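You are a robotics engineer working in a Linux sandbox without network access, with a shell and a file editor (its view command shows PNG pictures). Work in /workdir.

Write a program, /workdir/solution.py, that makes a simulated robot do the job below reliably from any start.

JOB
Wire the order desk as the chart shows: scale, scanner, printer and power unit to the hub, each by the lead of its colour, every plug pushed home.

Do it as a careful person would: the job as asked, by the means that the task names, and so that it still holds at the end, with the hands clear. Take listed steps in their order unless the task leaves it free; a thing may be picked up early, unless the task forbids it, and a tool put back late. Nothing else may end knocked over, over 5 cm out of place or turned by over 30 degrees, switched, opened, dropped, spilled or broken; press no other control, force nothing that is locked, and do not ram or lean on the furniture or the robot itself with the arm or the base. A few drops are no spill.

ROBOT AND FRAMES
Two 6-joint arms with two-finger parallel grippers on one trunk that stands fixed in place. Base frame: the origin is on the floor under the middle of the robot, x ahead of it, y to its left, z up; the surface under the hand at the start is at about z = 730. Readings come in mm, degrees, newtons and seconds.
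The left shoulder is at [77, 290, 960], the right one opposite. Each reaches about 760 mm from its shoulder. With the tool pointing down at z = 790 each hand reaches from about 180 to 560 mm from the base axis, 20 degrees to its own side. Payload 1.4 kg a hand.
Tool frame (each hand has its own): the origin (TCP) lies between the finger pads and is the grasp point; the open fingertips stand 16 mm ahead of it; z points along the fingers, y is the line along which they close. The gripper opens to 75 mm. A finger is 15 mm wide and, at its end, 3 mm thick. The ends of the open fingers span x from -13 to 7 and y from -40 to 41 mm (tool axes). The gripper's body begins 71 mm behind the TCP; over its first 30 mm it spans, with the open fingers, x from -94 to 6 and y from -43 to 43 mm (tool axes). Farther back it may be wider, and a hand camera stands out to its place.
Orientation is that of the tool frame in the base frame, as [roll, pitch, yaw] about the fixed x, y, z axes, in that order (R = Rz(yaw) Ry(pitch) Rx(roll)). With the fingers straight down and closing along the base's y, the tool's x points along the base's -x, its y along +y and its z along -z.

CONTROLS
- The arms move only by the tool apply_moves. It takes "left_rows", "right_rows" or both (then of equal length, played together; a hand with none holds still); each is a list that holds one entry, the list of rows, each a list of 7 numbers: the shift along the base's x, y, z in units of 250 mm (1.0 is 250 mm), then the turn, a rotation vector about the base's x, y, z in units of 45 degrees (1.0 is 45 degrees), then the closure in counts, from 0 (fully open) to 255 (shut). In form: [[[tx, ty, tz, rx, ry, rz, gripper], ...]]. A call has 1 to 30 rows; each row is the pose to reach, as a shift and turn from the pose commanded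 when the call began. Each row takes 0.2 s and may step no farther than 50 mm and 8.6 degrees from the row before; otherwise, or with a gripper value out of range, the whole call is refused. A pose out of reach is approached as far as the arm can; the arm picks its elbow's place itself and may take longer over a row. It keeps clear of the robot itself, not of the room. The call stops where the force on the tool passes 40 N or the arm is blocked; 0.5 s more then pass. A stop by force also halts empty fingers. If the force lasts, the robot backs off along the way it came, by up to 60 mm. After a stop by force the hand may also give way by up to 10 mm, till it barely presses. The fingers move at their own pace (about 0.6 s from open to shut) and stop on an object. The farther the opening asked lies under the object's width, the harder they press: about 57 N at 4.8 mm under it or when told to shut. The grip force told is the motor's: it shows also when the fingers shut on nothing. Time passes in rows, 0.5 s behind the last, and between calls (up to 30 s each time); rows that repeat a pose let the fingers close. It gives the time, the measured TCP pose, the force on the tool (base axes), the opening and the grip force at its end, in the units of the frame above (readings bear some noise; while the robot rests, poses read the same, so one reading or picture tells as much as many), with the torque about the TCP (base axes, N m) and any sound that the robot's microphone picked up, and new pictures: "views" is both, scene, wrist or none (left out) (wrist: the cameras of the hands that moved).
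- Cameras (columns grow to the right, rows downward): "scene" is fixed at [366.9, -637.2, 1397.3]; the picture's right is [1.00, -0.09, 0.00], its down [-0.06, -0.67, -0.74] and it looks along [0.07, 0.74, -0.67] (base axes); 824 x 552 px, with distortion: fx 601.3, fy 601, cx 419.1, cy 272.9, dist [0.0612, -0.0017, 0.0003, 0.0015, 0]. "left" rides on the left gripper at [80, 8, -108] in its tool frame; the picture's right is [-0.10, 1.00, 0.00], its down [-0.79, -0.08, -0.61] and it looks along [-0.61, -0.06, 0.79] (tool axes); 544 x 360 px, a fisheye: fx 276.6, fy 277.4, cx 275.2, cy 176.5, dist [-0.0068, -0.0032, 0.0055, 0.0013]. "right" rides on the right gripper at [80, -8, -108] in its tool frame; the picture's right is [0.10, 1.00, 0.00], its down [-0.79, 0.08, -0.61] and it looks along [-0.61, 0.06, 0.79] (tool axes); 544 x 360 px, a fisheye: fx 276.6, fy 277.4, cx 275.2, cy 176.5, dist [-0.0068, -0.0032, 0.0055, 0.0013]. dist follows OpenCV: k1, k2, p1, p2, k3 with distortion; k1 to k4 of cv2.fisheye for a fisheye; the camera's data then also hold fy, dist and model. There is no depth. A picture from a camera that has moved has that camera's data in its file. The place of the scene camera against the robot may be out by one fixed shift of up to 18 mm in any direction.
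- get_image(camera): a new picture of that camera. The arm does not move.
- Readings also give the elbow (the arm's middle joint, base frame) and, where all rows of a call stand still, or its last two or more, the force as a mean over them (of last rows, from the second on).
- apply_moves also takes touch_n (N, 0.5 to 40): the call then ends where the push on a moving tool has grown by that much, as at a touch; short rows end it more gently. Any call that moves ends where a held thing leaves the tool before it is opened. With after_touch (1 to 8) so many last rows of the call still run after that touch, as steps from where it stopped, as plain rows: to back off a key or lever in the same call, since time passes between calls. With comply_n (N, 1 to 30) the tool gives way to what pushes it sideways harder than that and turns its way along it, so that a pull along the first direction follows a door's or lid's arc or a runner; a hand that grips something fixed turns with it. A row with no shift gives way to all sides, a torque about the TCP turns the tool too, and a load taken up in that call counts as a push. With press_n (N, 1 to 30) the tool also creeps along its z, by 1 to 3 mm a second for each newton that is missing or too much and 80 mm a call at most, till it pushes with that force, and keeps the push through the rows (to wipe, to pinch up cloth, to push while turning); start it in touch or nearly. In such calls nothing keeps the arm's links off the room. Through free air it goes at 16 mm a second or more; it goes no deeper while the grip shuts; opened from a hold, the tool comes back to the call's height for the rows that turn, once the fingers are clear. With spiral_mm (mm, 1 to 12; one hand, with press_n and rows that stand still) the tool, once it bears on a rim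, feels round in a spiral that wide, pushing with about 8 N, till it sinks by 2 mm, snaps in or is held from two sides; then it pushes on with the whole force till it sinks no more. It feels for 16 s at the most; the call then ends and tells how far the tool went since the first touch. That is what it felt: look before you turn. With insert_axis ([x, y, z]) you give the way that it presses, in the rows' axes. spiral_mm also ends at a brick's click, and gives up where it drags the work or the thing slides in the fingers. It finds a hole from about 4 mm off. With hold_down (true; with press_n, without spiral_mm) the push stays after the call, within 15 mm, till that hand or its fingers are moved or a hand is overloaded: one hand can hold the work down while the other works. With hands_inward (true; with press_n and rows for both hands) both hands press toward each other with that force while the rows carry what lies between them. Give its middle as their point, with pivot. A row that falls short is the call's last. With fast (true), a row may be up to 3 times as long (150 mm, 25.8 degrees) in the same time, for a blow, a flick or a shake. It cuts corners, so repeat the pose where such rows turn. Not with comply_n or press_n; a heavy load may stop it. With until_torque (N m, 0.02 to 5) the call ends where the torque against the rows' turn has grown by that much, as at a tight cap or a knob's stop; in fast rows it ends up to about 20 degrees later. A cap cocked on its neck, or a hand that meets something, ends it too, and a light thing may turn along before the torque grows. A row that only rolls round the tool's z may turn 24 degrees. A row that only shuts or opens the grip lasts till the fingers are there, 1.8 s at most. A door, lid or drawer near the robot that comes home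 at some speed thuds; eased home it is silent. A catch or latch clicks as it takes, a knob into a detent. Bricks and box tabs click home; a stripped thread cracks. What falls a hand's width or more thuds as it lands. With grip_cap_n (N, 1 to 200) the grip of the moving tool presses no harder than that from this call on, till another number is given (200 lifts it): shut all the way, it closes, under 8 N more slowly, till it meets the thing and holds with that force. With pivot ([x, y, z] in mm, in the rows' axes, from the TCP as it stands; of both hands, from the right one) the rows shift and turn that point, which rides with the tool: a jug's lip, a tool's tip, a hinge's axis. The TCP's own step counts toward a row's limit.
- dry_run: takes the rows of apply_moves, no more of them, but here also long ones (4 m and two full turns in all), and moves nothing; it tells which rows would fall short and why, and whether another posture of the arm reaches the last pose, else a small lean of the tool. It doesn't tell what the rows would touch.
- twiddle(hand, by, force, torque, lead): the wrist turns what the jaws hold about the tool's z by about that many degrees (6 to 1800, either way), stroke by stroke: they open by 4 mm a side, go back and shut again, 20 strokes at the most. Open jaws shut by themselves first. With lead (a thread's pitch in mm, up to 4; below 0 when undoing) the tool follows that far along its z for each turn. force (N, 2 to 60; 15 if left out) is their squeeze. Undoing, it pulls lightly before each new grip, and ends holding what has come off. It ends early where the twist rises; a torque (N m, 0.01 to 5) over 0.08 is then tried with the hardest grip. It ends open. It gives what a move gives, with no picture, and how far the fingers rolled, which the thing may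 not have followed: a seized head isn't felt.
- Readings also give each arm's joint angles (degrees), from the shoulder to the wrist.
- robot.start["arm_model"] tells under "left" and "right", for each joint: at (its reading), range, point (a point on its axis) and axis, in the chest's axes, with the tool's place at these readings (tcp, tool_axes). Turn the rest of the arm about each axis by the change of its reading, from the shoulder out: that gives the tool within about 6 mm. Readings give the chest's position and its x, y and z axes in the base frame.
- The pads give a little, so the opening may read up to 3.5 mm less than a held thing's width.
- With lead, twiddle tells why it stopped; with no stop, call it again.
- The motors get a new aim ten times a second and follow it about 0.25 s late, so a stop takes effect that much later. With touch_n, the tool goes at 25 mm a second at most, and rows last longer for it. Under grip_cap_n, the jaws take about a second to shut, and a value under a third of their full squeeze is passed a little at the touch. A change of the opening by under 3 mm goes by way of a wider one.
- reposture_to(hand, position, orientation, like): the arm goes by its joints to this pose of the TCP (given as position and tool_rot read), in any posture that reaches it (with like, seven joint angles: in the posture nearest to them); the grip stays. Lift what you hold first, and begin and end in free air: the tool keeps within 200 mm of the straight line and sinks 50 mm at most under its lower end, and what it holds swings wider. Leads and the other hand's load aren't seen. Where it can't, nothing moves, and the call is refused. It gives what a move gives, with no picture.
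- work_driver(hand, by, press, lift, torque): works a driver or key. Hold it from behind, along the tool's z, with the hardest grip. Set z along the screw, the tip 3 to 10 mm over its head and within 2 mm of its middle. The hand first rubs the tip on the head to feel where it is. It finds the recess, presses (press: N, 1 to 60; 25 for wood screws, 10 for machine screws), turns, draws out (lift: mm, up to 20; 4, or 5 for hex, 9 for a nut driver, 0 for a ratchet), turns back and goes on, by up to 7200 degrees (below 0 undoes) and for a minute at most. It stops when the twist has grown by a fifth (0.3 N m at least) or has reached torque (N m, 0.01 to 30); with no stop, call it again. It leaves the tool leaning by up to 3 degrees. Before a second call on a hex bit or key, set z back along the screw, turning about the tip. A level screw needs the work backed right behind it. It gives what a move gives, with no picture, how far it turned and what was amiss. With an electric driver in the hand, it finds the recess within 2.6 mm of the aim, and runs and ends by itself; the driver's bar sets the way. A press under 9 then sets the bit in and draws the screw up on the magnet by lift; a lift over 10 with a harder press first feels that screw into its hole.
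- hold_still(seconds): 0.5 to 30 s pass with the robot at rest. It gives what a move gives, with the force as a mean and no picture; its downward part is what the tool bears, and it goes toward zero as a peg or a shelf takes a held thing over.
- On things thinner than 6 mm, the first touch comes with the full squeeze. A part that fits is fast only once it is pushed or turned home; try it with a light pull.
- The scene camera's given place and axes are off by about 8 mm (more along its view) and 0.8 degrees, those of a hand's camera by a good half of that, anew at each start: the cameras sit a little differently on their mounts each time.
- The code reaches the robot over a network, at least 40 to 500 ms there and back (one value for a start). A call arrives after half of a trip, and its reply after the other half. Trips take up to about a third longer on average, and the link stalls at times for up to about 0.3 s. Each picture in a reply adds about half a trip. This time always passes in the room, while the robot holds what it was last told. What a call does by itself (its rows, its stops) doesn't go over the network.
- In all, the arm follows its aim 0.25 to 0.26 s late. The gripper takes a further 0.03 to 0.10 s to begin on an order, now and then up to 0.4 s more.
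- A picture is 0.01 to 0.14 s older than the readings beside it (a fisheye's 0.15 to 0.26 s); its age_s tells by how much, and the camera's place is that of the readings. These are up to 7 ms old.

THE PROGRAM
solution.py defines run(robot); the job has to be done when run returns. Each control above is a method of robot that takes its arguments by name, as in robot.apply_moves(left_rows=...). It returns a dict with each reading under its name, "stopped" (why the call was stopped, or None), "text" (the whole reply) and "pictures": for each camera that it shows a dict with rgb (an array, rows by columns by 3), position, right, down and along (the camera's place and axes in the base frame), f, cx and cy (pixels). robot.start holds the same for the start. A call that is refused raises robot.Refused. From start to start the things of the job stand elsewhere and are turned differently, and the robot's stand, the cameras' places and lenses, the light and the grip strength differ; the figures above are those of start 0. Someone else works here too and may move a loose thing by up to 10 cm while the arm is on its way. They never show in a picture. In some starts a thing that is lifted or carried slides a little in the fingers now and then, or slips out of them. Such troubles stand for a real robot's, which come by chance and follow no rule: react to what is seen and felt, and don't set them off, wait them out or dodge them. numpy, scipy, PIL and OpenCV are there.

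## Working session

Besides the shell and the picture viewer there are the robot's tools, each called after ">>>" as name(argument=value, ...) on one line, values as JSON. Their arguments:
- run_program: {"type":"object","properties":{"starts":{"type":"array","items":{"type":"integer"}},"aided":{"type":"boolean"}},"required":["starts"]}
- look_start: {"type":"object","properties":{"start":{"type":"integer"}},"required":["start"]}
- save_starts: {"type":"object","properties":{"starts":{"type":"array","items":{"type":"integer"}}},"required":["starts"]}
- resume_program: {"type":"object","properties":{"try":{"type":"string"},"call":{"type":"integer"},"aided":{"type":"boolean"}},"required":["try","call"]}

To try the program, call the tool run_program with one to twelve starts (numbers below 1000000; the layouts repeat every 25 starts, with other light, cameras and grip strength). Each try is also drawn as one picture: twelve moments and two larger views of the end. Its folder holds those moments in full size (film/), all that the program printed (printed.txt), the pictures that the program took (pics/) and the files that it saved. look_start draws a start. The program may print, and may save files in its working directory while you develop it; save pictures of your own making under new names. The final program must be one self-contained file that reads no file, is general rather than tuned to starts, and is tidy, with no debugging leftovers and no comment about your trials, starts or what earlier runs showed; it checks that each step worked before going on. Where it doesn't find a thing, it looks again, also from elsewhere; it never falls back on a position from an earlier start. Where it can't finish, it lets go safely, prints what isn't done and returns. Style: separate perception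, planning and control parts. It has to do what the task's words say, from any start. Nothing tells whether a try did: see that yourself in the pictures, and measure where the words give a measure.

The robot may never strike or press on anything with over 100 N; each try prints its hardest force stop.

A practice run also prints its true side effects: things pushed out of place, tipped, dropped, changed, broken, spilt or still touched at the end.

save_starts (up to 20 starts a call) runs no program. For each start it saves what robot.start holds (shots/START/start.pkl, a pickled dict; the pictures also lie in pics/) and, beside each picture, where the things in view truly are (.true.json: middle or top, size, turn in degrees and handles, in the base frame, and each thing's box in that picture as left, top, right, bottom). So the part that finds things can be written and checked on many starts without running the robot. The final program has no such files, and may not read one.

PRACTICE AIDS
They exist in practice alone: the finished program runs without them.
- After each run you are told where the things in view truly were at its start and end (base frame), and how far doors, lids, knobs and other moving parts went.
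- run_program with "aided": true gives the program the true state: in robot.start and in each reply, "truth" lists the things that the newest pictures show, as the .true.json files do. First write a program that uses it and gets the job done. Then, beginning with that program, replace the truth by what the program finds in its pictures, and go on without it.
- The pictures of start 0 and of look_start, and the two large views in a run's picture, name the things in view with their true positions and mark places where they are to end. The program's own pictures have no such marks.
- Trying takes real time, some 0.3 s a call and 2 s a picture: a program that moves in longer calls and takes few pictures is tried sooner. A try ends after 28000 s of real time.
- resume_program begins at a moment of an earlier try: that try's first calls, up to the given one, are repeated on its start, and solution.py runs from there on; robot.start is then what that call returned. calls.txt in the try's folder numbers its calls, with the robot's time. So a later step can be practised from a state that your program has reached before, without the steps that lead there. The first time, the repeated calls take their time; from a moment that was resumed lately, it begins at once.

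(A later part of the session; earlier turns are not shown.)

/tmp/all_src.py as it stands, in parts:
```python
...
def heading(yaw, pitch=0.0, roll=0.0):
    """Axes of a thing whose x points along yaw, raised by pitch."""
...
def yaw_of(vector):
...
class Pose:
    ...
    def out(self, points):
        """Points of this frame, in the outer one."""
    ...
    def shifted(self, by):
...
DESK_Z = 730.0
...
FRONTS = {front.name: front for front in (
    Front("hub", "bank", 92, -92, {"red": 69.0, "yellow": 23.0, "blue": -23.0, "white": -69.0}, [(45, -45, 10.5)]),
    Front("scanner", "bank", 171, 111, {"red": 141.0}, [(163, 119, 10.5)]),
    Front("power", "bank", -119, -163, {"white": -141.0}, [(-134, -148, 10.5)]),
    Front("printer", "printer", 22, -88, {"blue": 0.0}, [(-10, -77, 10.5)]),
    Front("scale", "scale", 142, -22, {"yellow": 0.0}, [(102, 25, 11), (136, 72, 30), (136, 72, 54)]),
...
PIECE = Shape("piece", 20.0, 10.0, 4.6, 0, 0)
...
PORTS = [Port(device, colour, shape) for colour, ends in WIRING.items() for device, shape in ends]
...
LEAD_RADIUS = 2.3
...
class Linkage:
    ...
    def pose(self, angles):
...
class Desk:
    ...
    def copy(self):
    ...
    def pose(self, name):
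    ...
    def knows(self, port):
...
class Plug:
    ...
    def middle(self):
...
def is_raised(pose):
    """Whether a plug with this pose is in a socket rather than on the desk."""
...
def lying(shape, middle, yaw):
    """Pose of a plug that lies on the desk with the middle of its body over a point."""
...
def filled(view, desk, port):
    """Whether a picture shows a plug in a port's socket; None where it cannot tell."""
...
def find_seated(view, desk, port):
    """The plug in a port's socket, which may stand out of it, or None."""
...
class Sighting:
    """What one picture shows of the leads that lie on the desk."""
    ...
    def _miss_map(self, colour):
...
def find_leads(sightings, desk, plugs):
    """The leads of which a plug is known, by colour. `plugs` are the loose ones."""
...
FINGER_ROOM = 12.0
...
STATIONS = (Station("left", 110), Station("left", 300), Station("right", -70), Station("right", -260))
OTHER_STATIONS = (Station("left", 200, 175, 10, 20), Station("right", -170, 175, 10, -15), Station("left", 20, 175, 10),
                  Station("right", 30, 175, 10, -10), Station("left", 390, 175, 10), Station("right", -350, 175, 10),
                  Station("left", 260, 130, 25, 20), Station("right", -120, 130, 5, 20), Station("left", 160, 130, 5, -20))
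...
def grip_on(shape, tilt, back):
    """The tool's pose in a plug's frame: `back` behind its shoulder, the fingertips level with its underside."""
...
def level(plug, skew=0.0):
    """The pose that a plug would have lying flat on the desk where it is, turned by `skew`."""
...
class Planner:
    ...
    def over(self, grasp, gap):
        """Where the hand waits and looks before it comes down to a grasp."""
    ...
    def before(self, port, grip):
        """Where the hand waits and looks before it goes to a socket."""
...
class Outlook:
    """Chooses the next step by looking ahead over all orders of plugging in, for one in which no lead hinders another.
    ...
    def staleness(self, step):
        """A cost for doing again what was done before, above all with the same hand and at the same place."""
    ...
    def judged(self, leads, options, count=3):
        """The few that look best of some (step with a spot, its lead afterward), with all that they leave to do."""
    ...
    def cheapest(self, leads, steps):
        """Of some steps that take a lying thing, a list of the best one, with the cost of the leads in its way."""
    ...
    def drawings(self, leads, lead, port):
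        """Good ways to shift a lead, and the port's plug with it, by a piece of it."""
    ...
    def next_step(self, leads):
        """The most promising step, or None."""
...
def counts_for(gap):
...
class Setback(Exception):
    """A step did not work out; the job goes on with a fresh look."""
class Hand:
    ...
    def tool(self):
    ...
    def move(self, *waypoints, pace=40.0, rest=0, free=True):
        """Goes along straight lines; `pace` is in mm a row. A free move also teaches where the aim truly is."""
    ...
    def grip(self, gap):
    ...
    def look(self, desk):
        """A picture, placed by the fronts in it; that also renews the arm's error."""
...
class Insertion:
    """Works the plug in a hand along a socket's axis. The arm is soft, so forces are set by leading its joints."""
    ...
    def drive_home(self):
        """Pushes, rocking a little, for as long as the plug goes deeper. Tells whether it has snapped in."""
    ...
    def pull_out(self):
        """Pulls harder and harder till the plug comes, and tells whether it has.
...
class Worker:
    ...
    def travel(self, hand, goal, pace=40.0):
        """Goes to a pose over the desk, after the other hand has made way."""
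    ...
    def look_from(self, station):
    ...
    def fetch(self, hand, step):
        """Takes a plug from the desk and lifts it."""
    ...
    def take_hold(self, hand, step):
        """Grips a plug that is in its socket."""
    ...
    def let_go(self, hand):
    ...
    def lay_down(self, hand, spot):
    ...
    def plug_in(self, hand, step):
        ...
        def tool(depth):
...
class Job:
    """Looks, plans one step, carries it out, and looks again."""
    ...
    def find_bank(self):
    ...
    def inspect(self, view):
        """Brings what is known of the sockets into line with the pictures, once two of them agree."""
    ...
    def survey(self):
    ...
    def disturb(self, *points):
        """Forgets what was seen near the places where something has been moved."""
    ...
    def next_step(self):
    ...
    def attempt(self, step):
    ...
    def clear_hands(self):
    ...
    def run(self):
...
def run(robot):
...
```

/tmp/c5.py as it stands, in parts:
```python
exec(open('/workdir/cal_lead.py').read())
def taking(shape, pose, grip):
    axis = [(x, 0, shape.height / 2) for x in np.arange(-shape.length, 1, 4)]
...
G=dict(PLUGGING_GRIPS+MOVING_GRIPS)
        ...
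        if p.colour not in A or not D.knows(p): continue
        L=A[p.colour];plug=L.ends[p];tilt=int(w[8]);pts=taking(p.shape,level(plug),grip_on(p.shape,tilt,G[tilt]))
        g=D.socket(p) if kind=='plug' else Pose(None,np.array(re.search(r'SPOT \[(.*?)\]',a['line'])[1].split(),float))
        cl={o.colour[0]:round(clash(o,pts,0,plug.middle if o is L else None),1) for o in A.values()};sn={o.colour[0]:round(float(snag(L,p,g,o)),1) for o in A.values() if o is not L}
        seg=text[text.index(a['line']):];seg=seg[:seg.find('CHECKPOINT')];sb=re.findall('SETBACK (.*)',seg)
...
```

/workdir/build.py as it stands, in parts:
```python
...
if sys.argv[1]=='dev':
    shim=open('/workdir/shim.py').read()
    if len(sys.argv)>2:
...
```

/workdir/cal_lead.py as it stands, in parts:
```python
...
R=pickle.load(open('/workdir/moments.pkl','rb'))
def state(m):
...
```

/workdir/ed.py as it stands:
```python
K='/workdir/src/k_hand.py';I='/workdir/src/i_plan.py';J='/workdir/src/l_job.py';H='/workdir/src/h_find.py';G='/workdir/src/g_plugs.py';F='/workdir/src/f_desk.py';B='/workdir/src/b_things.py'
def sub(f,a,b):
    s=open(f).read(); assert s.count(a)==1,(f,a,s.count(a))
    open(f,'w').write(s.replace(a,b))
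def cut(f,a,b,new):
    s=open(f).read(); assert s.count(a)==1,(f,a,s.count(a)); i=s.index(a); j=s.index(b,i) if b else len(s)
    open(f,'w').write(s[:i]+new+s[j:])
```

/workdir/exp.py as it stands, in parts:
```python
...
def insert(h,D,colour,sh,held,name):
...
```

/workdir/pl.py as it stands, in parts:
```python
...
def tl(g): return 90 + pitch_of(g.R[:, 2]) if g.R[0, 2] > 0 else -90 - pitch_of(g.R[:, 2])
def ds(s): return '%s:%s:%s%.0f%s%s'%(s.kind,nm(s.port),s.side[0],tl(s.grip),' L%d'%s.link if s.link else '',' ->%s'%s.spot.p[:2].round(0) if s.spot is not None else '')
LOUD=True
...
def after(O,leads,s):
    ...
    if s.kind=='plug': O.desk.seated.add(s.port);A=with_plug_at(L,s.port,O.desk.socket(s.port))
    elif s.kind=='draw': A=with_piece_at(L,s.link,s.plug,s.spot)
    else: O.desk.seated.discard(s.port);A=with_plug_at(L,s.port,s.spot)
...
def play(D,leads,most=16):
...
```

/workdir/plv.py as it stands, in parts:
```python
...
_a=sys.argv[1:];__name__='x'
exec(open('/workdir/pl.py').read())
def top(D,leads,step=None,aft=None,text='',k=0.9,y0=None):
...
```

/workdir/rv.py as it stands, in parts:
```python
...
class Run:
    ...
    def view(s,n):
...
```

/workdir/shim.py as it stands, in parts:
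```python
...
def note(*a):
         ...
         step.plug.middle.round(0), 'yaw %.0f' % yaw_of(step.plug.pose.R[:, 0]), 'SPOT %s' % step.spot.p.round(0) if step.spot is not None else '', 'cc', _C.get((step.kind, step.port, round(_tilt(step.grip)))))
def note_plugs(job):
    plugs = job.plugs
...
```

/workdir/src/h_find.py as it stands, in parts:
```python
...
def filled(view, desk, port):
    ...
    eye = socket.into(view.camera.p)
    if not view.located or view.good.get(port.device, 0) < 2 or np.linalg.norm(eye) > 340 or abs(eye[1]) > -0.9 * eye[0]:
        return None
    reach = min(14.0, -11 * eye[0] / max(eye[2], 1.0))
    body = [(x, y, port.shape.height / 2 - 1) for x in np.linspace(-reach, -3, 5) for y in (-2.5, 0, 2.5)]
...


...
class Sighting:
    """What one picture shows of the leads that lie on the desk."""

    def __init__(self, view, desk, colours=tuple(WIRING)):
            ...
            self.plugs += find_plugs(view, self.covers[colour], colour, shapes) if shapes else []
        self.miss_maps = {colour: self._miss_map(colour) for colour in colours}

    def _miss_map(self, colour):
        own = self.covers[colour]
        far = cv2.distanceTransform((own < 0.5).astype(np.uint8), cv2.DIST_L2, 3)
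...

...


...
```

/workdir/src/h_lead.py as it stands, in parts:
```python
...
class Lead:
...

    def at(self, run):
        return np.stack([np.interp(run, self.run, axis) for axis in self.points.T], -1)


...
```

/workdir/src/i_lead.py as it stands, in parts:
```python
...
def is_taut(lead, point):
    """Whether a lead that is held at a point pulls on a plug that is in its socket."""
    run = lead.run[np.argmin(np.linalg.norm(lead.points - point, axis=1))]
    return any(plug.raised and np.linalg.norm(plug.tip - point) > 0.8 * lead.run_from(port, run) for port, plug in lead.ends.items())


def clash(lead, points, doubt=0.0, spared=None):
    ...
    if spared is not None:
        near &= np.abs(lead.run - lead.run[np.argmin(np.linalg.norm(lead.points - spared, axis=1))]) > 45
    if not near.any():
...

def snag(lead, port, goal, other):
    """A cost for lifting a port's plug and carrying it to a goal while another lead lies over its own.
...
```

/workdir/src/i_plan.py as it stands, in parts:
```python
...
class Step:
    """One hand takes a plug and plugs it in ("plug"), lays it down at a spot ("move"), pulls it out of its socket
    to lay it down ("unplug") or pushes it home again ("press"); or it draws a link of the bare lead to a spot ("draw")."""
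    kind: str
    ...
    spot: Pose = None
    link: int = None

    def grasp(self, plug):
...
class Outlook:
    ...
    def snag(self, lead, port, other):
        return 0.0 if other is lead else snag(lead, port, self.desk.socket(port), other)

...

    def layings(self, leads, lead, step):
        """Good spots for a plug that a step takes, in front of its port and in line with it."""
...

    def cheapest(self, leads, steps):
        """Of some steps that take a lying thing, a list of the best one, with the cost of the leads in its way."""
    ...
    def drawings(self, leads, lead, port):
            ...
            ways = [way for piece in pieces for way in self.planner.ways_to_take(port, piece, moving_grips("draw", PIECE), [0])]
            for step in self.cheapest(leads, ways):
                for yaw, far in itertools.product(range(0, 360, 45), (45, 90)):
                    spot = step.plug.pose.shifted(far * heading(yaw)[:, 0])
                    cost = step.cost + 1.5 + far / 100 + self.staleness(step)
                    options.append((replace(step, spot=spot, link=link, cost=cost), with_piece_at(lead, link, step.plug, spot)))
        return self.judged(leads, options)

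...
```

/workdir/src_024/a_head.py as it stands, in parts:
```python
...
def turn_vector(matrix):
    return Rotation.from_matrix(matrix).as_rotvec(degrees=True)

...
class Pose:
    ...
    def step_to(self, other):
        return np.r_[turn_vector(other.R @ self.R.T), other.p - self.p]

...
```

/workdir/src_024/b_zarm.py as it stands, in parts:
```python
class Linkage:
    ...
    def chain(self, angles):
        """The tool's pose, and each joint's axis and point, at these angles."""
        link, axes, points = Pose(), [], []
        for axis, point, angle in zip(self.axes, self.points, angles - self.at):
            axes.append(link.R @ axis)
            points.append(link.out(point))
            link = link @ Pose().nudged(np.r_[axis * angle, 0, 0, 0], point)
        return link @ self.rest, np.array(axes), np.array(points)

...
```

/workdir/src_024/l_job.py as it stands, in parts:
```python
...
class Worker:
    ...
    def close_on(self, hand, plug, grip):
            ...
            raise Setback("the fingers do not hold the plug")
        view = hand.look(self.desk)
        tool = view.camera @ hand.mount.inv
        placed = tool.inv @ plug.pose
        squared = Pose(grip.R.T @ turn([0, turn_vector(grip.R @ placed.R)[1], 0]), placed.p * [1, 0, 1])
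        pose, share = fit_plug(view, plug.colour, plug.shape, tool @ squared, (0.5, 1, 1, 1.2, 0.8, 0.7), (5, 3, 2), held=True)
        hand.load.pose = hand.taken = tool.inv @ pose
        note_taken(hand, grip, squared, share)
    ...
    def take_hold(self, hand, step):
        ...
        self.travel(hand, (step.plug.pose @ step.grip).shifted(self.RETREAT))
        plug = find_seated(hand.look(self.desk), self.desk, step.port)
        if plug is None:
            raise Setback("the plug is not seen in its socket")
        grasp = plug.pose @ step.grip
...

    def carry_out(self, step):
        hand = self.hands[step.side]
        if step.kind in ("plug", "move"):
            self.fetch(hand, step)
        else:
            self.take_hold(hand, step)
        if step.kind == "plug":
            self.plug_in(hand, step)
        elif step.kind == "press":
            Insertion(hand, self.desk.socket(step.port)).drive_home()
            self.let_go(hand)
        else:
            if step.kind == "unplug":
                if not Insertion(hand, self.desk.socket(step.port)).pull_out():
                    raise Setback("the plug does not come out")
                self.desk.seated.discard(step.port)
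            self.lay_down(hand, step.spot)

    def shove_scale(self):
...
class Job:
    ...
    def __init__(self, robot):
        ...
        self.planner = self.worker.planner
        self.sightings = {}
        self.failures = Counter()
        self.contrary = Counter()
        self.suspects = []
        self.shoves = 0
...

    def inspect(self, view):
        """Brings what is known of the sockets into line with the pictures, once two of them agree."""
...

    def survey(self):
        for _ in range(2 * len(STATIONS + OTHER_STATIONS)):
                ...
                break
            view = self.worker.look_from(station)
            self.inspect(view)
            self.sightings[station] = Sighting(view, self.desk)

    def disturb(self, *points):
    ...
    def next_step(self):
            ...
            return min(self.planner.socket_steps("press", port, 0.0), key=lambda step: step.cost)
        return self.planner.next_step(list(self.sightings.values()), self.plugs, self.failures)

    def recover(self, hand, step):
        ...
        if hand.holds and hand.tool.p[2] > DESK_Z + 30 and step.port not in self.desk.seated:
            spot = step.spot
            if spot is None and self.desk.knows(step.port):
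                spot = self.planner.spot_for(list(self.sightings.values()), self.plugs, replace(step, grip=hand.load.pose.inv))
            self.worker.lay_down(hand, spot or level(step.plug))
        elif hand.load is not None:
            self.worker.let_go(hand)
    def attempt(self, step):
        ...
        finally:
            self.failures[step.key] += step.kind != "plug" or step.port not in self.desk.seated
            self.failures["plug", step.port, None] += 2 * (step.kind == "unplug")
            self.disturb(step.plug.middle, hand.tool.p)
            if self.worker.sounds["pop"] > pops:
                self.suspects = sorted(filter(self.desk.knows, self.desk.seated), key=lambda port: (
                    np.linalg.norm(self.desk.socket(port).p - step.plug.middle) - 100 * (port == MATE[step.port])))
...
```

View /workdir/v/a.png

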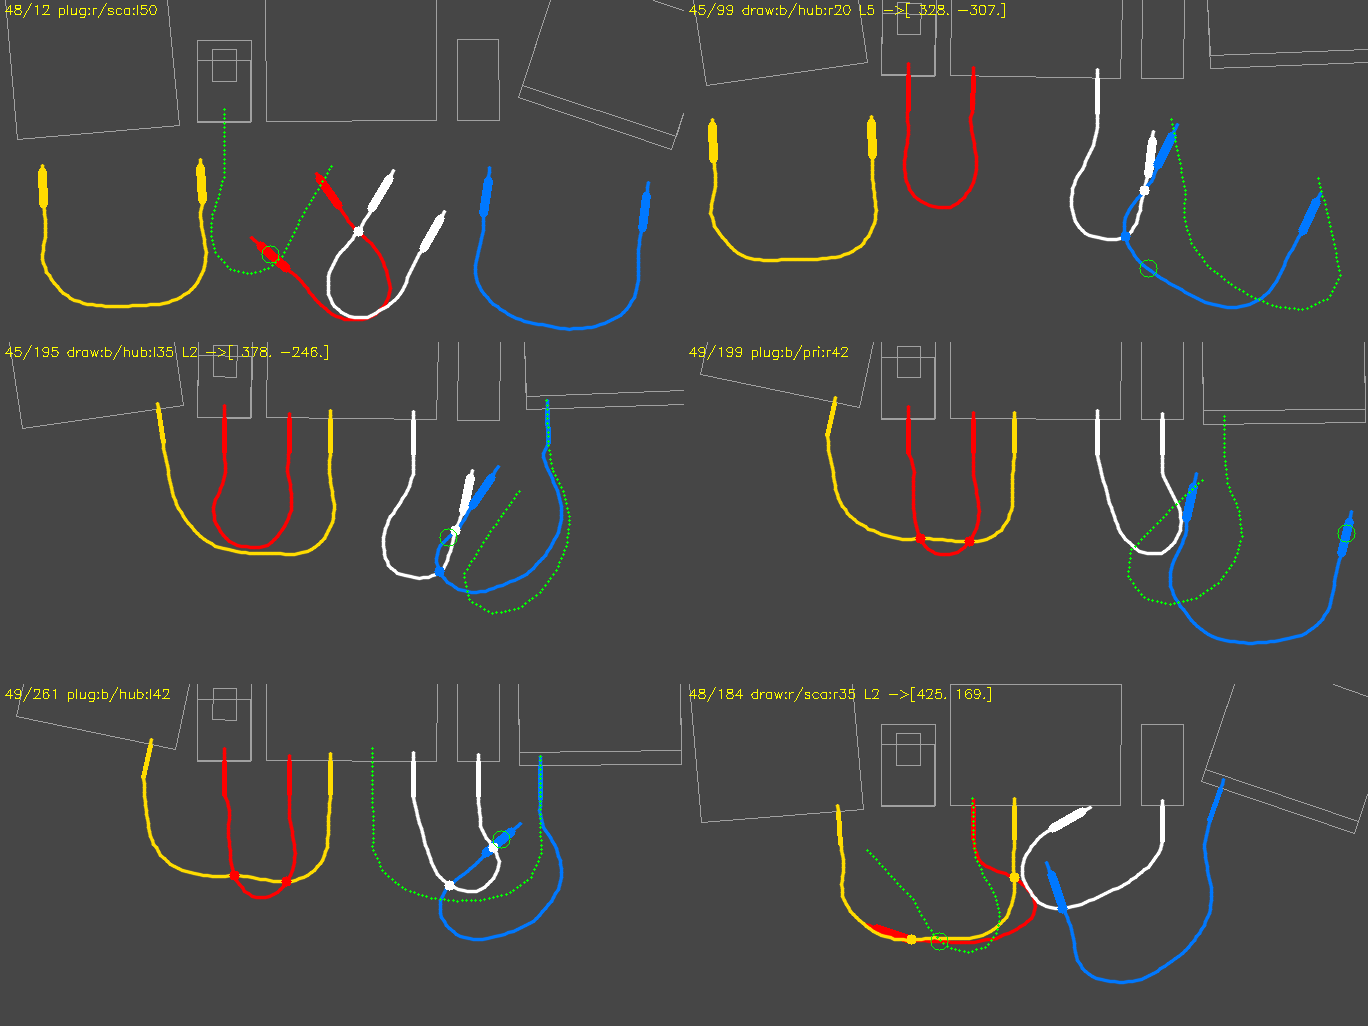

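```bash
cd /workdir && cat > /tmp/e3.py <<'EOF'
from ed import *
L='/workdir/src/i_lead.py'
cut(L,'def snag(',None,'''def snag(lead, held, goal, other):
    """A cost for lifting a lead's plug, or a piece of it, and carrying it to a goal while another lead lies over this one.

    It is worst if the hand passes over that other lead, which is then hooked and taken along.
    """
    lifted, start = 0.0, lead.run_to(held.middle)
    for mine, theirs in crossings(lead.points, other.points) * Lead.SPACING:
        known = [(abs(run - mine), chance) for colour, run, chance in lead.dips if colour == other.colour and abs(run - mine) < 50]
        chance = min(known)[1] if known else float(other.foreseen or other.at(theirs)[2] > DESK_Z + 10)
        lifted = max(lifted, chance * np.interp(abs(mine - start), [55, 115, 205], [1, 0.6, 0.15]))
    path = np.array([held.middle, goal.out([-50 * is_raised(goal), 0, 0]), goal.p])
    if lifted and len(crossings(path, other.points)):
        return 10 * lifted
    return lifted * (2.5 if other.loose_ports else 0.5)
''')
sub(L,'''    run = lead.run[np.argmin(np.linalg.norm(lead.points - point, axis=1))]
''','''    run = lead.run_to(point)
''')
sub(L,'lead.run[np.argmin(np.linalg.norm(lead.points - spared, axis=1))]','lead.run_to(spared)')
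sub('/workdir/src/h_lead.py','''    def at(self, run):''','''    def run_to(self, point):
        return self.run[np.argmin(np.linalg.norm(self.points - point, axis=1))]

    def at(self, run):''')
sub(I,'snag(lead, port, self.desk.socket(port), other)','snag(lead, lead.ends[port], self.desk.socket(port), other)')
cut(I,'    def layings(','    def cheapest(','''    def ending_at(self, leads, lead, step, spot, cost):
        """A step with a spot to go to, and with the cost of the other leads on the way there."""
        points = taking(replace(step.plug, pose=spot), step.grip)
        cost += sum(snag(lead, step.plug, spot, other) + clash(other, points, 3.0) for other in leads if other is not lead)
        return replace(step, spot=spot, cost=step.cost + cost)

    def layings(self, leads, lead, step):
        """Good spots for a plug that a step takes, in front of its port and in line with it."""
        socket, options = self.desk.socket(step.port), []
        for back, aside in itertools.product((50, 70, 90, 110, 130), range(-80, 81, 20)):
            spot = lying(step.port.shape, socket.out([-back, aside, 0]), yaw_of(socket.R[:, 0]))
            cost = abs(aside) / 100 + abs(back - 80) / 100
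            options.append((self.ending_at(leads, lead, step, spot, cost), with_plug_at(lead, step.port, spot)))
        return self.judged(leads, options)

''')
sub(I,'''            for step in self.cheapest(leads, ways):
                for yaw, far in itertools.product(range(0, 360, 45), (45, 90)):
                    spot = step.plug.pose.shifted(far * heading(yaw)[:, 0])
                    cost = step.cost + 1.5 + far / 100 + self.staleness(step)
                    options.append((replace(step, spot=spot, link=link, cost=cost), with_piece_at(lead, link, step.plug, spot)))
''','''            for step, yaw, far in itertools.product(self.cheapest(leads, ways), range(0, 360, 45), (45, 90)):
                spot = step.plug.pose.shifted(far * heading(yaw)[:, 0])
                cost = 1.5 + far / 100 + self.staleness(step)
                options.append((self.ending_at(leads, lead, step, spot, cost), with_piece_at(lead, link, step.plug, spot)))
''')
sub(I,'    link: int = None\n','')
sub(I,'or it draws a link of the bare lead to a spot','or it draws a piece of the bare lead to a spot')
s=open('/workdir/pl.py').read().replace("' L%d'%s.link if s.link else ''","' @%s'%s.plug.middle[:2].round(0) if s.kind=='draw' else ''").replace("with_piece_at(L,s.link,s.plug,s.spot)","with_piece_at(L,1+int(np.argmin(np.linalg.norm(((lambda c:(c[1:]+c[:-1])/2)(L.curve[::len(L.curve)//12])-s.plug.middle)[:,:2],axis=1))),s.plug,s.spot)")
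open('/workdir/pl.py','w').write(s)
s=open('/tmp/c5.py').read();s=s[:s.index('def taking')]+s[s.index('G=dict'):]
s=s.replace('taking(p.shape,level(plug),grip_on(p.shape,tilt,G[tilt]))','taking(plug,grip_on(p.shape,tilt,G[tilt]))').replace('snag(L,p,g,o)','snag(L,plug,g,o)')
open('/tmp/c5.py','w').write(s)
EOF
python /tmp/e3.py; python /tmp/c5.py | cut -c1-130; python -m cProfile -s cumtime pl.py 45/195 | head -50 | cut -c1-150
```

```text
26 46 plug r/hub clash {'w': 1.9} snag   => plug has slid in the finge
26 223 plug b/hub clash {'w': 4.6} snag   => plug is out of reach
26 269 plug b/hub clash {'w': 5.3} snag   => plug is not where it was s
26 303 plug b/hub clash {'w': 5.2} snag {'w': 10.0}  => fingers do not get down to
26 375 plug w/pow clash  snag {'b': 2.2}  
28 28 plug y/hub clash  snag {'r': 5.1}  => plug sits badly in the fin
28 79 plug r/hub clash  snag {'y': 0.8}  y moved 15 
30 187 plug r/sca clash {'y': 1.5} snag   
30 213 plug y/hub clash {'r': 2.1} snag   
31 71 plug r/sca clash  snag {'y': 1.8}  
31 169 plug b/hub clash {'w': 4.8} snag   
31 196 plug w/pow clash  snag {'b': 1.6}  
32 181 plug w/hub clash {'b': 1.7} snag {'b': 10.0}  => plug is not where it was s
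32 193 move w/hub clash  snag {'b': 10.0}  
33 299 plug y/hub clash {'r': 6.9} snag   => fingers do not hold the pl
33 315 plug y/hub clash {'r': 6.9} snag   => fingers do not get down to
33 329 move y/hub clash {'r': 6.6} snag   => fingers do not hold the pl
33 345 plug y/hub clash {'r': 5.9} snag   r moved 43 => plug sits badly in the fin
34 13 plug r/sca clash  snag {'y': 1.1}  y moved 23 
34 41 plug r/hub clash  snag {'y': 1.5}  y moved 32 
34 141 plug y/hub clash {'r': 1.9} snag   
34 180 plug w/hub clash  snag   => plug is not where it was s
34 255 plug w/hub clash  snag {'b': 1.3}  => plug is out of reach
34 339 move w/hub clash {'y': 4.4} snag {'y': 0.5, 'b': 1.7}  
36 141 plug w/hub clash  snag {'b': 1.2}  b moved 35 
36 169 plug w/pow clash  snag {'b': 1.1}  
37 217 plug y/hub clash {'r': 4.8} snag {'r': 10.0}  => thing is in the hand's way
37 245 plug y/hub clash {'r': 3.8} snag {'r': 0.5}  => plug is not where it was s
37 276 plug y/hub clash {'r': 2.4} snag {'r': 0.5}  => plug sits badly in the fin
37 298 move y/hub clash {'r': 3.9} snag {'r': 0.5}  
37 321 plug y/hub clash {'r': 3.4} snag {'r': 0.5}  
40 181 plug b/hub clash {'w': 6.9} snag   => fingers do not get down to
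40 192 plug b/hub clash {'w': 6.9} snag   
42 17 move r/hub clash  snag {'y': 2.3}  
42 39 move r/sca clash  snag {'y': 1.3}  
42 103 plug w/pow clash  snag {'b': 0.8}  b moved 14 
42 134 plug w/hub clash  snag {'b': 1.6}  b moved 38 
42 165 plug y/hub clash  snag {'r': 0.9}  r moved 29 
42 229 plug y/sca clash  snag {'r': 0.4}  r moved 63 
42 259 plug b/hub clash {'w': 3.9} snag   => plug sits badly in the fin
42 306 plug r/hub clash {'y': 3.3} snag {'y': 1.5}  
53 25 plug y/hub clash  snag {'r': 5.1}  r moved 13 => plug sits badly in the fin
25 62 plug w/pow clash  snag {'b': 1.2}  b moved 28 
25 91 plug w/hub clash  snag {'b': 1.5}  b moved 41 
25 279 plug b/hub clash {'w': 4.5} snag {'w': 4.4}  => plug sits badly in the fin
35 136 plug w/hub clash  snag {'b': 1.5}  
39 236 plug w/pow clash  snag {'b': 1.6}  
41 158 plug b/hub clash {'w': 1.4} snag   
41 214 plug y/hub clash {'r': 7.0} snag   r moved 14 => fingers do not hold the pl
41 230 plug y/hub clash {'r': 6.9} snag   
43 29 plug w/pow clash  snag {'b': 1.3}  b moved 56 
43 60 plug w/hub clash  snag {'b': 1.1}  b moved 24 
44 215 plug w/pow clash  snag   => plug sits badly in the fin
45 195 plug b/hub clash {'w': 6.9} snag {'w': 9.9}  w moved 70 
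45 270 plug r/hub clash {'y': 4.2} snag   
45 323 move w/pow clash  snag {'b': 0.3}  => plug is not where it was s
45 336 plug w/pow clash  snag {'b': 0.3}  => plug is not where it was s
45 349 move w/hub clash {'b': 3.1} snag {'b': 0.4}  => plug is not where it was s
45 356 plug w/pow clash  snag {'b': 0.4}  => plug is not where it was s
45 362 move w/pow clash  snag   => plug is not where it was s
45 368 plug w/pow clash  snag   => plug is not where it was s
46 278 plug y/hub clash {'r': 6.8} snag   => fingers do not get down to
46 291 plug y/hub clash {'r': 6.9} snag   
48 12 plug r/hub clash  snag {'w': 2.4}  w moved 30 
48 93 plug y/hub clash  snag {'r': 9.4}  r moved 16 
48 156 plug w/pow clash  snag {'r': 1.1, 'b': 1.8}  b moved 54 
48 184 move r/sca clash {'y': 2.5} snag {'y': 0.5}  => fingers do not hold the pl
48 200 move b/hub clash {'r': 0.9, 'w': 2.6} snag   
48 344 move r/sca clash {'y': 2.7} snag {'y': 0.5}  
48 366 plug r/sca clash {'y': 0.7} snag {'y': 0.4}  w moved 22 => plug has slid in the finge
49 199 plug b/hub clash {'w': 4.9} snag   => fingers do not get down to
49 261 move b/hub clash {'w': 4.3} snag {'w': 10.0}  
49 374 plug b/hub clash {'w': 2.8} snag {'w': 10.0}  => plug sits badly in the fin
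49 389 plug b/hub clash {'w': 2.0} snag {'w': 3.5}  
45/195 STEP #195 t=311 real=600 plug b/hub right tilt 42  cost 5.6 [ 459. -246.  736.] yaw -34  c
  rest 12.1 ['b/hub'] move:w/pow:r35 ->[ 458. -179.]=14.1(13.2) | draw:w/pow:l35 @[ 364. -191.] ->[ 369. -155.]=14.6(9.9) | draw:b/hub:r20 @[ 354. -20
  8.5 s
  PLAY MOVE:w/pow(13) b/hub w/pow  [8.5s]
         22449625 function calls (22433474 primitive calls) in 17.760 seconds

   Ordered by: cumulative time

   ncalls  tottime  percall  cumtime  percall filename:lineno(function)
    403/1    0.006    0.000   17.764   17.764 {built-in method builtins.exec}
        1    0.000    0.000   17.764   17.764 pl.py:1(<module>)
        4    0.000    0.000   17.434    4.358 all_src.py:1752(next_step)
        6    0.001    0.000   16.319    2.720 all_src.py:1743(remedies)
      103    0.015    0.000   10.943    0.106 all_src.py:1598(ways_to_take)
     2447    0.023    0.000   10.392    0.004 all_src.py:1522(strain)
       12    0.001    0.000   10.109    0.842 all_src.py:1704(judged)
     1302    0.006    0.000    9.283    0.007 all_src.py:1542(can_take)
        1    0.000    0.000    8.972    8.972 pl.py:21(play)
     2447    0.347    0.000    8.928    0.004 all_src.py:337(solve)
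        6    0.001    0.000    8.712    1.452 all_src.py:1717(layings)
       55    0.002    0.000    8.660    0.157 all_src.py:1649(ways)
    98/41    0.001    0.000    8.652    0.211 all_src.py:1677(rest)
      151    0.001    0.000    8.432    0.056 all_src.py:1672(costs)
        6    0.003    0.001    7.574    1.262 all_src.py:1732(drawings)
    30627    0.751    0.000    6.137    0.000 all_src.py:325(chain)
     3292    0.005    0.000    2.468    0.001 {built-in method builtins.sum}
     9579    0.012    0.000    2.337    0.000 all_src.py:718(clearance)
   220066    1.567    0.000    2.332    0.000 _index_tricks_impl.py:344(__getitem__)
     9579    0.715    0.000    2.294    0.000 all_src.py:708(distances)
    30654    0.079    0.000    2.070    0.000 all_src.py:85(step_to)
     7617    0.008    0.000    2.032    0.000 all_src.py:1516(room)
      712    0.010    0.000    1.999    0.003 all_src.py:1334(take)
   190728    0.701    0.000    1.847    0.000 all_src.py:79(nudged)
    30654    0.453    0.000    1.704    0.000 all_src.py:30(turn_vector)
     2798    0.660    0.000    1.670    0.001 all_src.py:1317(settle)
   331974    0.292    0.000    1.654    0.000 all_src.py:25(turn)
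       20    0.000    0.000    1.561    0.078 {method 'sort' of 'list' objects}
      434    0.001    0.000    1.561    0.004 all_src.py:1707(<lambda>)
      434    0.007    0.000    1.560    0.004 all_src.py:1690(glance)
     1220    0.002    0.000    1.443    0.001 all_src.py:1519(room_along)
    44426    0.011    0.000    1.392    0.000 {built-in method builtins.min}
     3062    0.008    0.000    1.357    0.000 all_src.py:1686(hindrance)
   416852    1.308    0.000    1.308    0.000 {method 'reduce' of 'numpy.ufunc' objects}
     6100    0.003    0.000    1.286    0.000 all_src.py:1520(<genexpr>)
   331974    1.274    0.000    1.274    0.000 {Rodrigues}
      247    0.001    0.000    1.190    0.005 all_src.py:1587(side_cost)
     5360    0.008    0.000    1.182    0.000 all_src.py:1659(clash)
      328    0.002    0.000    1.075    0.003 all_src.py:1356(with_plug_at)
     7322    0.478    0.000    1.065    0.000 all_src.py:1383(clash)
      384    0.001    0.000    1.012    0.003 all_src.py:1362(with_piece_at)
```

```bash
cd /workdir && cat > /tmp/e4.py <<'EOF'
from ed import *
Z='/workdir/src/b_zarm.py';A='/workdir/src/a_head.py'
sub(Z,'''        link, axes, points = Pose(), [], []
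        for axis, point, angle in zip(self.axes, self.points, angles - self.at):
            axes.append(link.R @ axis)
            points.append(link.out(point))
            link = link @ Pose().nudged(np.r_[axis * angle, 0, 0, 0], point)
        return link @ self.rest, np.array(axes), np.array(points)''','''        R, p, axes, points = np.eye(3), np.zeros(3), [], []
        for axis, point, angle in zip(self.axes, self.points, angles - self.at):
            axes.append(R @ axis)
            points.append(R @ point + p)
            R = R @ turn(axis * angle)
            p = points[-1] - R @ point
        return Pose(R, p) @ self.rest, np.array(axes), np.array(points)''')
sub(A,"return Rotation.from_matrix(matrix).as_rotvec(degrees=True)","return np.degrees(cv2.Rodrigues(matrix)[0].ravel())")
sub(A,"return np.r_[turn_vector(other.R @ self.R.T), other.p - self.p]","return np.concatenate([turn_vector(other.R @ self.R.T), other.p - self.p])")

# ---- worker
sub(J,'''        plug = find_seated(hand.look(self.desk), self.desk, step.port)
        if plug is None:
''','''        view = hand.look(self.desk)
        plug = find_seated(view, self.desk, step.port)
        if plug is None:
            if filled(view, self.desk, step.port) is False:
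                self.desk.seated.discard(step.port)
''')
sub(J,'''    def carry_out(self, step):
        hand = self.hands[step.side]
        if step.kind in ("plug", "move"):
            self.fetch(hand, step)
        else:
            self.take_hold(hand, step)
        if step.kind == "plug":
            self.plug_in(hand, step)
        elif step.kind == "press":
            Insertion(hand, self.desk.socket(step.port)).drive_home()
            self.let_go(hand)
        else:
            if step.kind == "unplug":
                if not Insertion(hand, self.desk.socket(step.port)).pull_out():
                    raise Setback("the plug does not come out")
                self.desk.seated.discard(step.port)
            self.lay_down(hand, step.spot)
''','''    def draw(self, hand, step):
        """Takes a piece of bare lead and draws it low over the desk to a spot."""
        grasp, goal, gap = step.grasp(step.plug), step.spot @ step.grip, PIECE.width + FINGER_ROOM
        hand.counts = counts_for(gap)
        self.travel(hand, self.planner.over(grasp, gap))
        hand.look(self.desk)
        hand.move(grasp.shifted([0, 0, 16]), pace=12)
        hand.move(grasp.shifted([0, 0, 7]), pace=5)
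        hand.move(grasp.shifted([0, 0, -0.6]), pace=2, free=False)
        hand.grip(0)
        caught = hand.gap > LEAD_RADIUS / 3
        note("  draw", hand.gap, hand.tool.p - grasp.p)
        if caught:
            hand.move(grasp.shifted([0, 0, 6]), goal.shifted([0, 0, 6]), pace=8, rest=1, free=False)
        note_picture(hand, self.desk)
        hand.grip(gap)
        hand.move(self.planner.over(hand.target, gap), pace=12, rest=1)
        if not caught:
            raise Setback("the fingers do not catch the lead")

    def carry_out(self, step):
        hand = self.hands[step.side]
        if step.kind == "plug":
            self.fetch(hand, step)
            self.plug_in(hand, step)
        elif step.kind == "move":
            self.fetch(hand, step)
            self.lay_down(hand, step.spot)
        elif step.kind == "draw":
            self.draw(hand, step)
        elif step.kind == "press":
            self.take_hold(hand, step)
            Insertion(hand, self.desk.socket(step.port)).drive_home()
            self.let_go(hand)
        else:
            self.take_hold(hand, step)
            if not Insertion(hand, self.desk.socket(step.port)).pull_out():
                raise Setback("the plug does not come out")
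            self.desk.seated.discard(step.port)
            self.lay_down(hand, step.spot)
''')
# ---- job
sub(J,'''        self.sightings = {}
        self.failures = Counter()
''','''        self.sightings = {}
        self.leads = {}
        self.history = []
''')
cut(J,'    def inspect(','    def survey(','''    def inspect(self, sighting):
        """Brings what is known of the sockets into line with the pictures, once two of them agree."""
        for port, seen in sighting.sockets.items():
            self.contrary[port] = 0 if seen == (port in self.desk.seated) else self.contrary[port] + 1
            note_contrary(self, port, seen)
            if self.contrary[port] >= 2:
                self.contrary[port] = 0
                self.desk.seated ^= {port}
                self.suspects.insert(0, port)
                self.sightings.clear()

    def unaccounted(self):
        """The ports whose plug or socket is yet to be seen. The seated ones count if one may be out, and at the end."""
        found = set(self.plugs) | {port for sighting in self.sightings.values() for port in self.desk.seated & set(sighting.sockets)}
        if self.open_ports and self.all_latched:
            found |= self.desk.seated
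        return [port for port in PORTS if port not in found or self.contrary[port] or not self.desk.knows(port)]

    def next_station(self):
        """A station that is due for a look: one near the work that is left, or one that may show what is missing."""
        missing, bank = self.unaccounted(), self.desk.pose("bank")
        work = [bank.into(self.desk.socket(port).p)[1] for port in filter(self.desk.knows, self.open_ports or PORTS)]
        for station in STATIONS + OTHER_STATIONS:
            near = station in STATIONS and any(abs(left - station.left) < 130 for left in work)
            if station not in self.sightings and (near or any(map(station.may_show, missing))):
                return station
        return None

''')
sub(J,'''            view = self.worker.look_from(station)
            self.inspect(view)
            self.sightings[station] = Sighting(view, self.desk)
''','''            self.sightings[station] = Sighting(self.worker.look_from(station), self.desk)
            self.inspect(self.sightings[station])
        self.leads = find_leads(list(self.sightings.values()), self.desk, self.plugs)
''')
sub(J,'''        return self.planner.next_step(list(self.sightings.values()), self.plugs, self.failures)
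''','''        return Outlook(self.planner, self.history).next_step(tuple(self.leads.values()))
''')
sub(J,'''            spot = step.spot
            if spot is None and self.desk.knows(step.port):
                spot = self.planner.spot_for(list(self.sightings.values()), self.plugs, replace(step, grip=hand.load.pose.inv))
            self.worker.lay_down(hand, spot or level(step.plug))
''','''            spot = step.spot
            if spot is None and self.desk.knows(step.port):
                spot = Outlook(self.planner, []).spot_for(self.leads, replace(step, grip=hand.load.pose.inv))
            self.worker.lay_down(hand, spot or level(step.plug))
''')
sub(J,'''            self.failures[step.key] += step.kind != "plug" or step.port not in self.desk.seated
            self.failures["plug", step.port, None] += 2 * (step.kind == "unplug")
            self.disturb(step.plug.middle, hand.tool.p)
            if self.worker.sounds["pop"] > pops:
''','''            self.history.append(step)
            self.disturb(step.plug.middle, hand.tool.p)
            if self.worker.sounds["pop"] > pops + (step.kind == "unplug"):
                self.sightings.clear()
''')
sub(I,'''    def cheapest(''','''    def spot_for(self, leads, step):
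        """The best spot for a plug that has been lifted, or None. `leads` are by colour, as they lay before."""
        layings = self.layings(tuple(leads.values()), leads[step.port.colour], step)
        return min(layings, key=lambda option: option[0].cost + option[1])[0].spot if layings else None

    def cheapest(''')
sub(H,'''    """What one picture shows of the leads that lie on the desk."""''','''    """What one picture shows of the leads that lie on the desk, and of the sockets: whether each is filled."""''')
sub(H,'''        self.miss_maps = {colour: self._miss_map(colour) for colour in colours}
''','''        self.miss_maps = {colour: self._miss_map(colour) for colour in colours}
        sockets = {port: filled(view, desk, port) for port in filter(desk.knows, PORTS)}
        self.sockets = {port: seen for port, seen in sockets.items() if seen is not None}
''')
sub(H,'''    if not view.located or view.good.get(port.device, 0) < 2 or np.linalg.norm(eye) > 340 or abs(eye[1]) > -0.9 * eye[0]:
        return None
''','''    if not view.located or np.linalg.norm(eye) > 340 or abs(eye[1]) > -0.9 * eye[0]:
        return None
    if sum(count for name, count in view.good.items() if FRONTS[name].body == FRONTS[port.device].body) < 2:
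        return None
''')
S='/workdir/shim.py'
cut(S,'_C = {}','def note_plugs','''def _ds(s): return '%s:%s:%s%.0f' % (s.kind[0], _nm(s.port), s.side[0], _tilt(s.grip))
def note_picture(hand, desk): hand.look(desk)
def note_options(unaided, troubled, options):
    best = {}
    for c, s in sorted(options, key=lambda o: o[0]): best.setdefault((s.kind, s.port), (c, s))
    note(' options rest %.1f' % unaided, [_nm(p) for p in troubled], ' '.join('%s=%.1f(%.1f)' % (_ds(s), c, s.cost) for c, s in list(best.values())[:10]))
def note_step(job, step):
    L = tuple(job.leads.values()); O = Outlook(job.planner, []); own = job.leads.get(step.port.colour); cc = ''
    if own is not None and not step.plug.raised:
        goal = step.spot or job.desk.socket(step.port)
        cc = ' '.join(['c%s%.1f' % (o.colour[0], v) for o in L for v in [O.clash(step.plug, step.grip, step.skew, o)] if v > .5] + ['s%s%.1f' % (o.colour[0], v) for o in L if o is not own for v in [snag(own, step.plug, goal, o)] if v > .5])
    note('STEP #%d t=%.0f real=%.0f' % (_S['n'], _S['t'], time.time() - _S['t0']), step.kind, _nm(step.port), step.side, 'tilt %.0f' % _tilt(step.grip), 'SKEW %d' % step.skew if step.skew else '', 'cost %.1f' % step.cost,
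         step.plug.middle.round(0), 'yaw %.0f' % yaw_of(step.plug.pose.R[:, 0]), 'SPOT %s' % step.spot.p.round(0) if step.spot is not None else '', 'GUESS' if not step.plug.score else '', cc)
    _S.setdefault('moments', []).append(dict(n=_S['n'], line='STEP #%d %s' % (_S['n'], _ds(step)), desk=(list(job.desk.names), job.desk.places.copy(), [PORTS.index(p) for p in job.desk.seated]),
        leads={c: dict(ends=[(p.pose.R, p.pose.p, p.score) for p in l.ends.values()], curve=l.curve, dips=l.dips, miss=0) for c, l in job.leads.items()},
        step=(step.kind, PORTS.index(step.port), step.side, _p(step.grip), _p(step.plug.pose), step.spot and _p(step.spot), step.skew)))
    pickle.dump(_S['moments'], open('moments.pkl', 'wb'))
''')
EOF
python /tmp/e4.py && cat > /tmp/t9.py <<'EOF'
__name__='x'
exec(open('/workdir/pl.py').read());LOUD=False
for run in R[int(sys.argv[1])::2]:
    m=run[0];D,A=state(m);print(m['run'][-2:],'L%d'%(int(m['run'].split('start')[1])%25),play(D,tuple(A.values())),flush=True)
EOF
export OMP_NUM_THREADS=1 OPENBLAS_NUM_THREADS=1; python /tmp/t9.py 0 > /tmp/o0 2>&1 & python /tmp/t9.py 1 > /tmp/o1 2>&1; wait; cat /tmp/o0 /tmp/o1 | sort -k2.2n
```

```text
25 L0 MOVE:b/hub(4) w/pow w/hub b/pri b/hub r/hub r/sca y/hub y/sca  [6.1s]
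26 L1 r/sca r/hub w/pow w/hub y/hub y/sca b/hub(5) b/pri  [7.5s]
27 L2 r/sca r/hub w/hub y/sca y/hub b/pri b/hub w/pow  [1.3s]
28 L3 r/hub r/sca w/pow w/hub y/hub y/sca b/hub b/pri  [1.3s]
29 L4 r/hub r/sca w/hub w/pow b/hub b/pri y/hub y/sca  [1.3s]
30 L5 r/sca r/hub w/pow w/hub y/hub y/sca b/hub b/pri  [1.2s]
31 L6 r/hub b/hub b/pri w/hub w/pow y/hub y/sca r/sca  [1.3s]
32 L7 MOVE:y/sca(5) r/sca w/pow w/hub y/hub r/hub y/sca b/pri b/hub  [5.2s]
33 L8 MOVE:b/hub(5) y/sca y/hub b/pri w/hub w/pow b/hub r/hub(4) r/sca  [10.6s]
34 L9 r/hub w/pow w/hub y/hub r/sca y/sca b/pri b/hub  [1.3s]
35 L10 r/sca r/hub w/hub b/hub b/pri w/pow y/hub y/sca  [1.3s]
36 L11 r/hub r/sca y/hub y/sca b/pri b/hub w/hub w/pow  [1.2s]
37 L12 r/sca r/hub b/hub w/hub w/pow b/pri y/hub(4) y/sca  [1.1s]
38 L13 MOVE:y/hub(4) r/hub r/sca y/sca y/hub w/pow w/hub b/hub b/pri  [5.4s]
39 L14 b/hub w/pow w/hub b/pri r/sca r/hub y/hub y/sca  [6.2s]
40 L15 MOVE:w/hub(4) b/hub b/pri w/hub w/pow r/hub r/sca y/sca y/hub  [5.6s]
41 L16 w/hub y/hub r/hub y/sca r/sca b/pri b/hub w/pow  [1.3s]
42 L17 MOVE:b/hub(5) w/pow MOVE:y/hub(5) w/hub r/sca r/hub y/hub y/sca b/hub b/pri  [9.6s]
43 L18 w/hub w/pow r/hub r/sca y/sca y/hub b/hub  [0.9s]
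44 L19 w/hub r/sca r/hub y/hub y/sca b/hub b/pri w/pow  [1.2s]
45 L20 r/hub r/sca y/hub y/sca b/hub b/pri w/hub w/pow  [1.3s]
46 L21 w/hub w/pow y/sca y/hub r/hub r/sca b/pri b/hub  [1.4s]
47 L22 r/hub w/hub y/sca y/hub r/sca b/hub b/pri w/pow  [1.3s]
48 L23 r/sca r/hub w/pow w/hub y/hub y/sca b/hub(4) b/pri  [8.5s]
49 L24 w/pow w/hub r/hub y/sca y/hub r/sca b/hub b/pri  [1.3s]
53 L3 r/hub r/sca w/pow w/hub y/hub y/sca b/hub b/pri  [1.2s]
```

```bash
cd /workdir && cat probe.py; cat > /tmp/p1.py <<'EOF'
def run(robot):
    robot = Spy(robot); job = Job(robot); job.find_bank(); job.survey()
    for port in (PORTS[0], PORTS[3], PORTS[5], PORTS[6]):
        leads = tuple(job.leads.values()); O = Outlook(job.planner, [])
        if port.colour not in job.leads: continue
        lead = job.leads[port.colour]
        opts = O.drawings(leads, lead, port)
        if not opts: note('NONE', _nm(port)); continue
        step = opts[0][0]
        c = lead.curve[::len(lead.curve) // 12]; link = 1 + int(np.argmin(np.linalg.norm(((c[1:] + c[:-1]) / 2 - step.plug.middle)[:, :2], axis=1)))
        pred = with_piece_at(lead, link, step.plug, step.spot)
        job.attempt(step); job.survey()
        for q in lead.ends:
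            f = lambda L: '(%d,%d|%d)' % (*L.ends[q].middle[:2], yaw_of(L.ends[q].pose.R[:, 0]))
            note('DRAWN', _nm(q), 'link', link, 'was', f(lead), 'pred', f(pred), 'is', f(job.leads[port.colour]))
    job.clear_hands()
EOF
python probe.py /tmp/p1.py
```

```text
import sys,subprocess
subprocess.run(['python','/workdir/build.py','dev']+sys.argv[2:])
open('/workdir/solution.py','a').write(open(sys.argv[1]).read())
2588 lines
```

>>> run_program(starts=[2,5,20], aided=true)

```text
start 2: the program ran to its end; ended at 140 s after 79 calls; force stops 0; side effects: none; picture: runs/025_start2/film.png
truly, at the start (base frame, mm): red lead middle [310.0, -3.0, 733.0]; red plug middle [404.0, -24.0, 736.0], turned -125.0 degrees; red plug middle [361.0, -82.0, 735.0], turned -125.0 degrees; yellow lead middle [275.0, 203.0, 732.0]; yellow plug middle [396.0, 254.0, 734.0], turned -109.0 degrees; yellow plug middle [338.0, 87.0, 735.0], turned -109.0 degrees; blue lead middle [253.0, -359.0, 732.0]; blue plug middle [363.0, -434.0, 736.0], turned -83.0 degrees; blue plug middle [341.0, -259.0, 736.0], turned -83.0 degrees; white lead middle [285.0, -198.0, 733.0]; white plug middle [377.0, -216.0, 736.0], turned -78.0 degrees; white plug middle [363.0, -146.0, 736.0], turned -78.0 degrees; slip printer middle [545.0, -360.0, 794.0], turned -91.0 degrees; postal scale middle [591.0, 190.0, 768.0], turned -89.0 degrees
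truly, at the end (base frame, mm): red lead middle [313.0, -2.0, 733.0]; red plug middle [405.0, -25.0, 736.0], turned -129.0 degrees; red plug middle [358.0, -85.0, 735.0], turned -124.0 degrees; yellow lead middle [276.0, 205.0, 732.0]; yellow plug middle [396.0, 254.0, 734.0], turned -113.0 degrees; yellow plug middle [339.0, 88.0, 735.0], turned -113.0 degrees; blue lead middle [266.0, -378.0, 732.0]; blue plug middle [364.0, -435.0, 736.0], turned -74.0 degrees; blue plug middle [368.0, -283.0, 736.0], turned -78.0 degrees; white lead middle [322.0, -174.0, 733.0]; white plug middle [420.0, -211.0, 736.0], turned -94.0 degrees; white plug middle [395.0, -130.0, 736.0], turned -90.0 degrees; slip printer middle [545.0, -360.0, 794.0], turned -91.0 degrees; postal scale middle [591.0, 190.0, 768.0], turned -89.0 degrees
Setback with the red lead's plug in the scanner: the fingers do not catch the lead.
Setback with the yellow lead's plug in the hub: the fingers do not catch the lead.

start 5: the program ran to its end; ended at 153 s after 83 calls; force stops 0; side effects: none; picture: runs/025_start5/film.png
truly, at the start (base frame, mm): red lead middle [329.0, 176.0, 733.0]; red plug middle [412.0, 224.0, 736.0], turned -82.0 degrees; red plug middle [420.0, 152.0, 735.0], turned -82.0 degrees; yellow lead middle [327.0, 325.0, 732.0]; yellow plug middle [394.0, 438.0, 734.0], turned -73.0 degrees; yellow plug middle [447.0, 271.0, 735.0], turned -73.0 degrees; blue lead middle [322.0, -173.0, 732.0]; blue plug middle [448.0, -218.0, 736.0], turned -68.0 degrees; blue plug middle [384.0, -59.0, 736.0], turned -73.0 degrees; white lead middle [402.0, 3.0, 733.0]; white plug middle [481.0, -49.0, 736.0], turned -102.0 degrees; white plug middle [494.0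, 22.0, 736.0], turned -100.0 degrees; slip printer middle [631.0, -186.0, 794.0], turned -107.0 degrees; postal scale middle [671.0, 379.0, 768.0], turned -87.0 degrees
truly, at the end (base frame, mm): red lead middle [278.0, 121.0, 733.0]; red plug middle [367.0, 182.0, 736.0], turned -72.0 degrees; red plug middle [361.0, 80.0, 735.0], turned -87.0 degrees; yellow lead middle [341.0, 341.0, 732.0]; yellow plug middle [393.0, 439.0, 734.0], turned -79.0 degrees; yellow plug middle [480.0, 287.0, 735.0], turned -83.0 degrees; blue lead middle [298.0, -166.0, 732.0]; blue plug middle [445.0, -216.0, 736.0], turned -84.0 degrees; blue plug middle [344.0, -64.0, 736.0], turned -77.0 degrees; white lead middle [400.0, 2.0, 733.0]; white plug middle [483.0, -50.0, 736.0], turned -99.0 degrees; white plug middle [488.0, 24.0, 736.0], turned -105.0 degrees; slip printer middle [631.0, -186.0, 794.0], turned -107.0 degrees; postal scale middle [671.0, 379.0, 768.0], turned -87.0 degrees
Setback with the white lead's plug in the power: the fingers do not catch the lead.

start 20: the program ran to its end; ended at 135 s after 81 calls; force stops 0; side effects: none; picture: runs/025_start20/film.png
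truly, at the start (base frame, mm): red lead middle [345.0, 21.0, 733.0]; red plug middle [440.0, 11.0, 736.0], turned -118.0 degrees; red plug middle [405.0, -51.0, 735.0], turned -117.0 degrees; yellow lead middle [366.0, 164.0, 732.0]; yellow plug middle [460.0, 256.0, 734.0], turned -88.0 degrees; yellow plug middle [468.0, 80.0, 735.0], turned -88.0 degrees; blue lead middle [333.0, -287.0, 734.0]; blue plug middle [389.0, -409.0, 736.0], turned -114.0 degrees; blue plug middle [460.0, -248.0, 736.0], turned -114.0 degrees; white lead middle [340.0, -201.0, 733.0]; white plug middle [433.0, -192.0, 737.0], turned -63.0 degrees; white plug middle [400.0, -128.0, 736.0], turned -61.0 degrees; postal scale middle [623.0, 192.0, 768.0], turned -81.0 degrees
truly, at the end (base frame, mm): red lead middle [377.0, -7.0, 733.0]; red plug middle [476.0, -3.0, 736.0], turned -110.0 degrees; red plug middle [441.0, -72.0, 735.0], turned -109.0 degrees; yellow lead middle [380.0, 178.0, 732.0]; yellow plug middle [460.0, 257.0, 734.0], turned -92.0 degrees; yellow plug middle [499.0, 107.0, 735.0], turned -89.0 degrees; blue lead middle [339.0, -342.0, 734.0]; blue plug middle [414.0, -427.0, 736.0], turned -82.0 degrees; blue plug middle [459.0, -244.0, 736.0], turned -80.0 degrees; white lead middle [341.0, -218.0, 733.0]; white plug middle [429.0, -231.0, 737.0], turned -63.0 degrees; white plug middle [405.0, -129.0, 736.0], turned -51.0 degrees; postal scale middle [623.0, 192.0, 768.0], turned -81.0 degrees; slip printer middle [640.0, -358.0, 794.0], turned -87.0 degrees
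```

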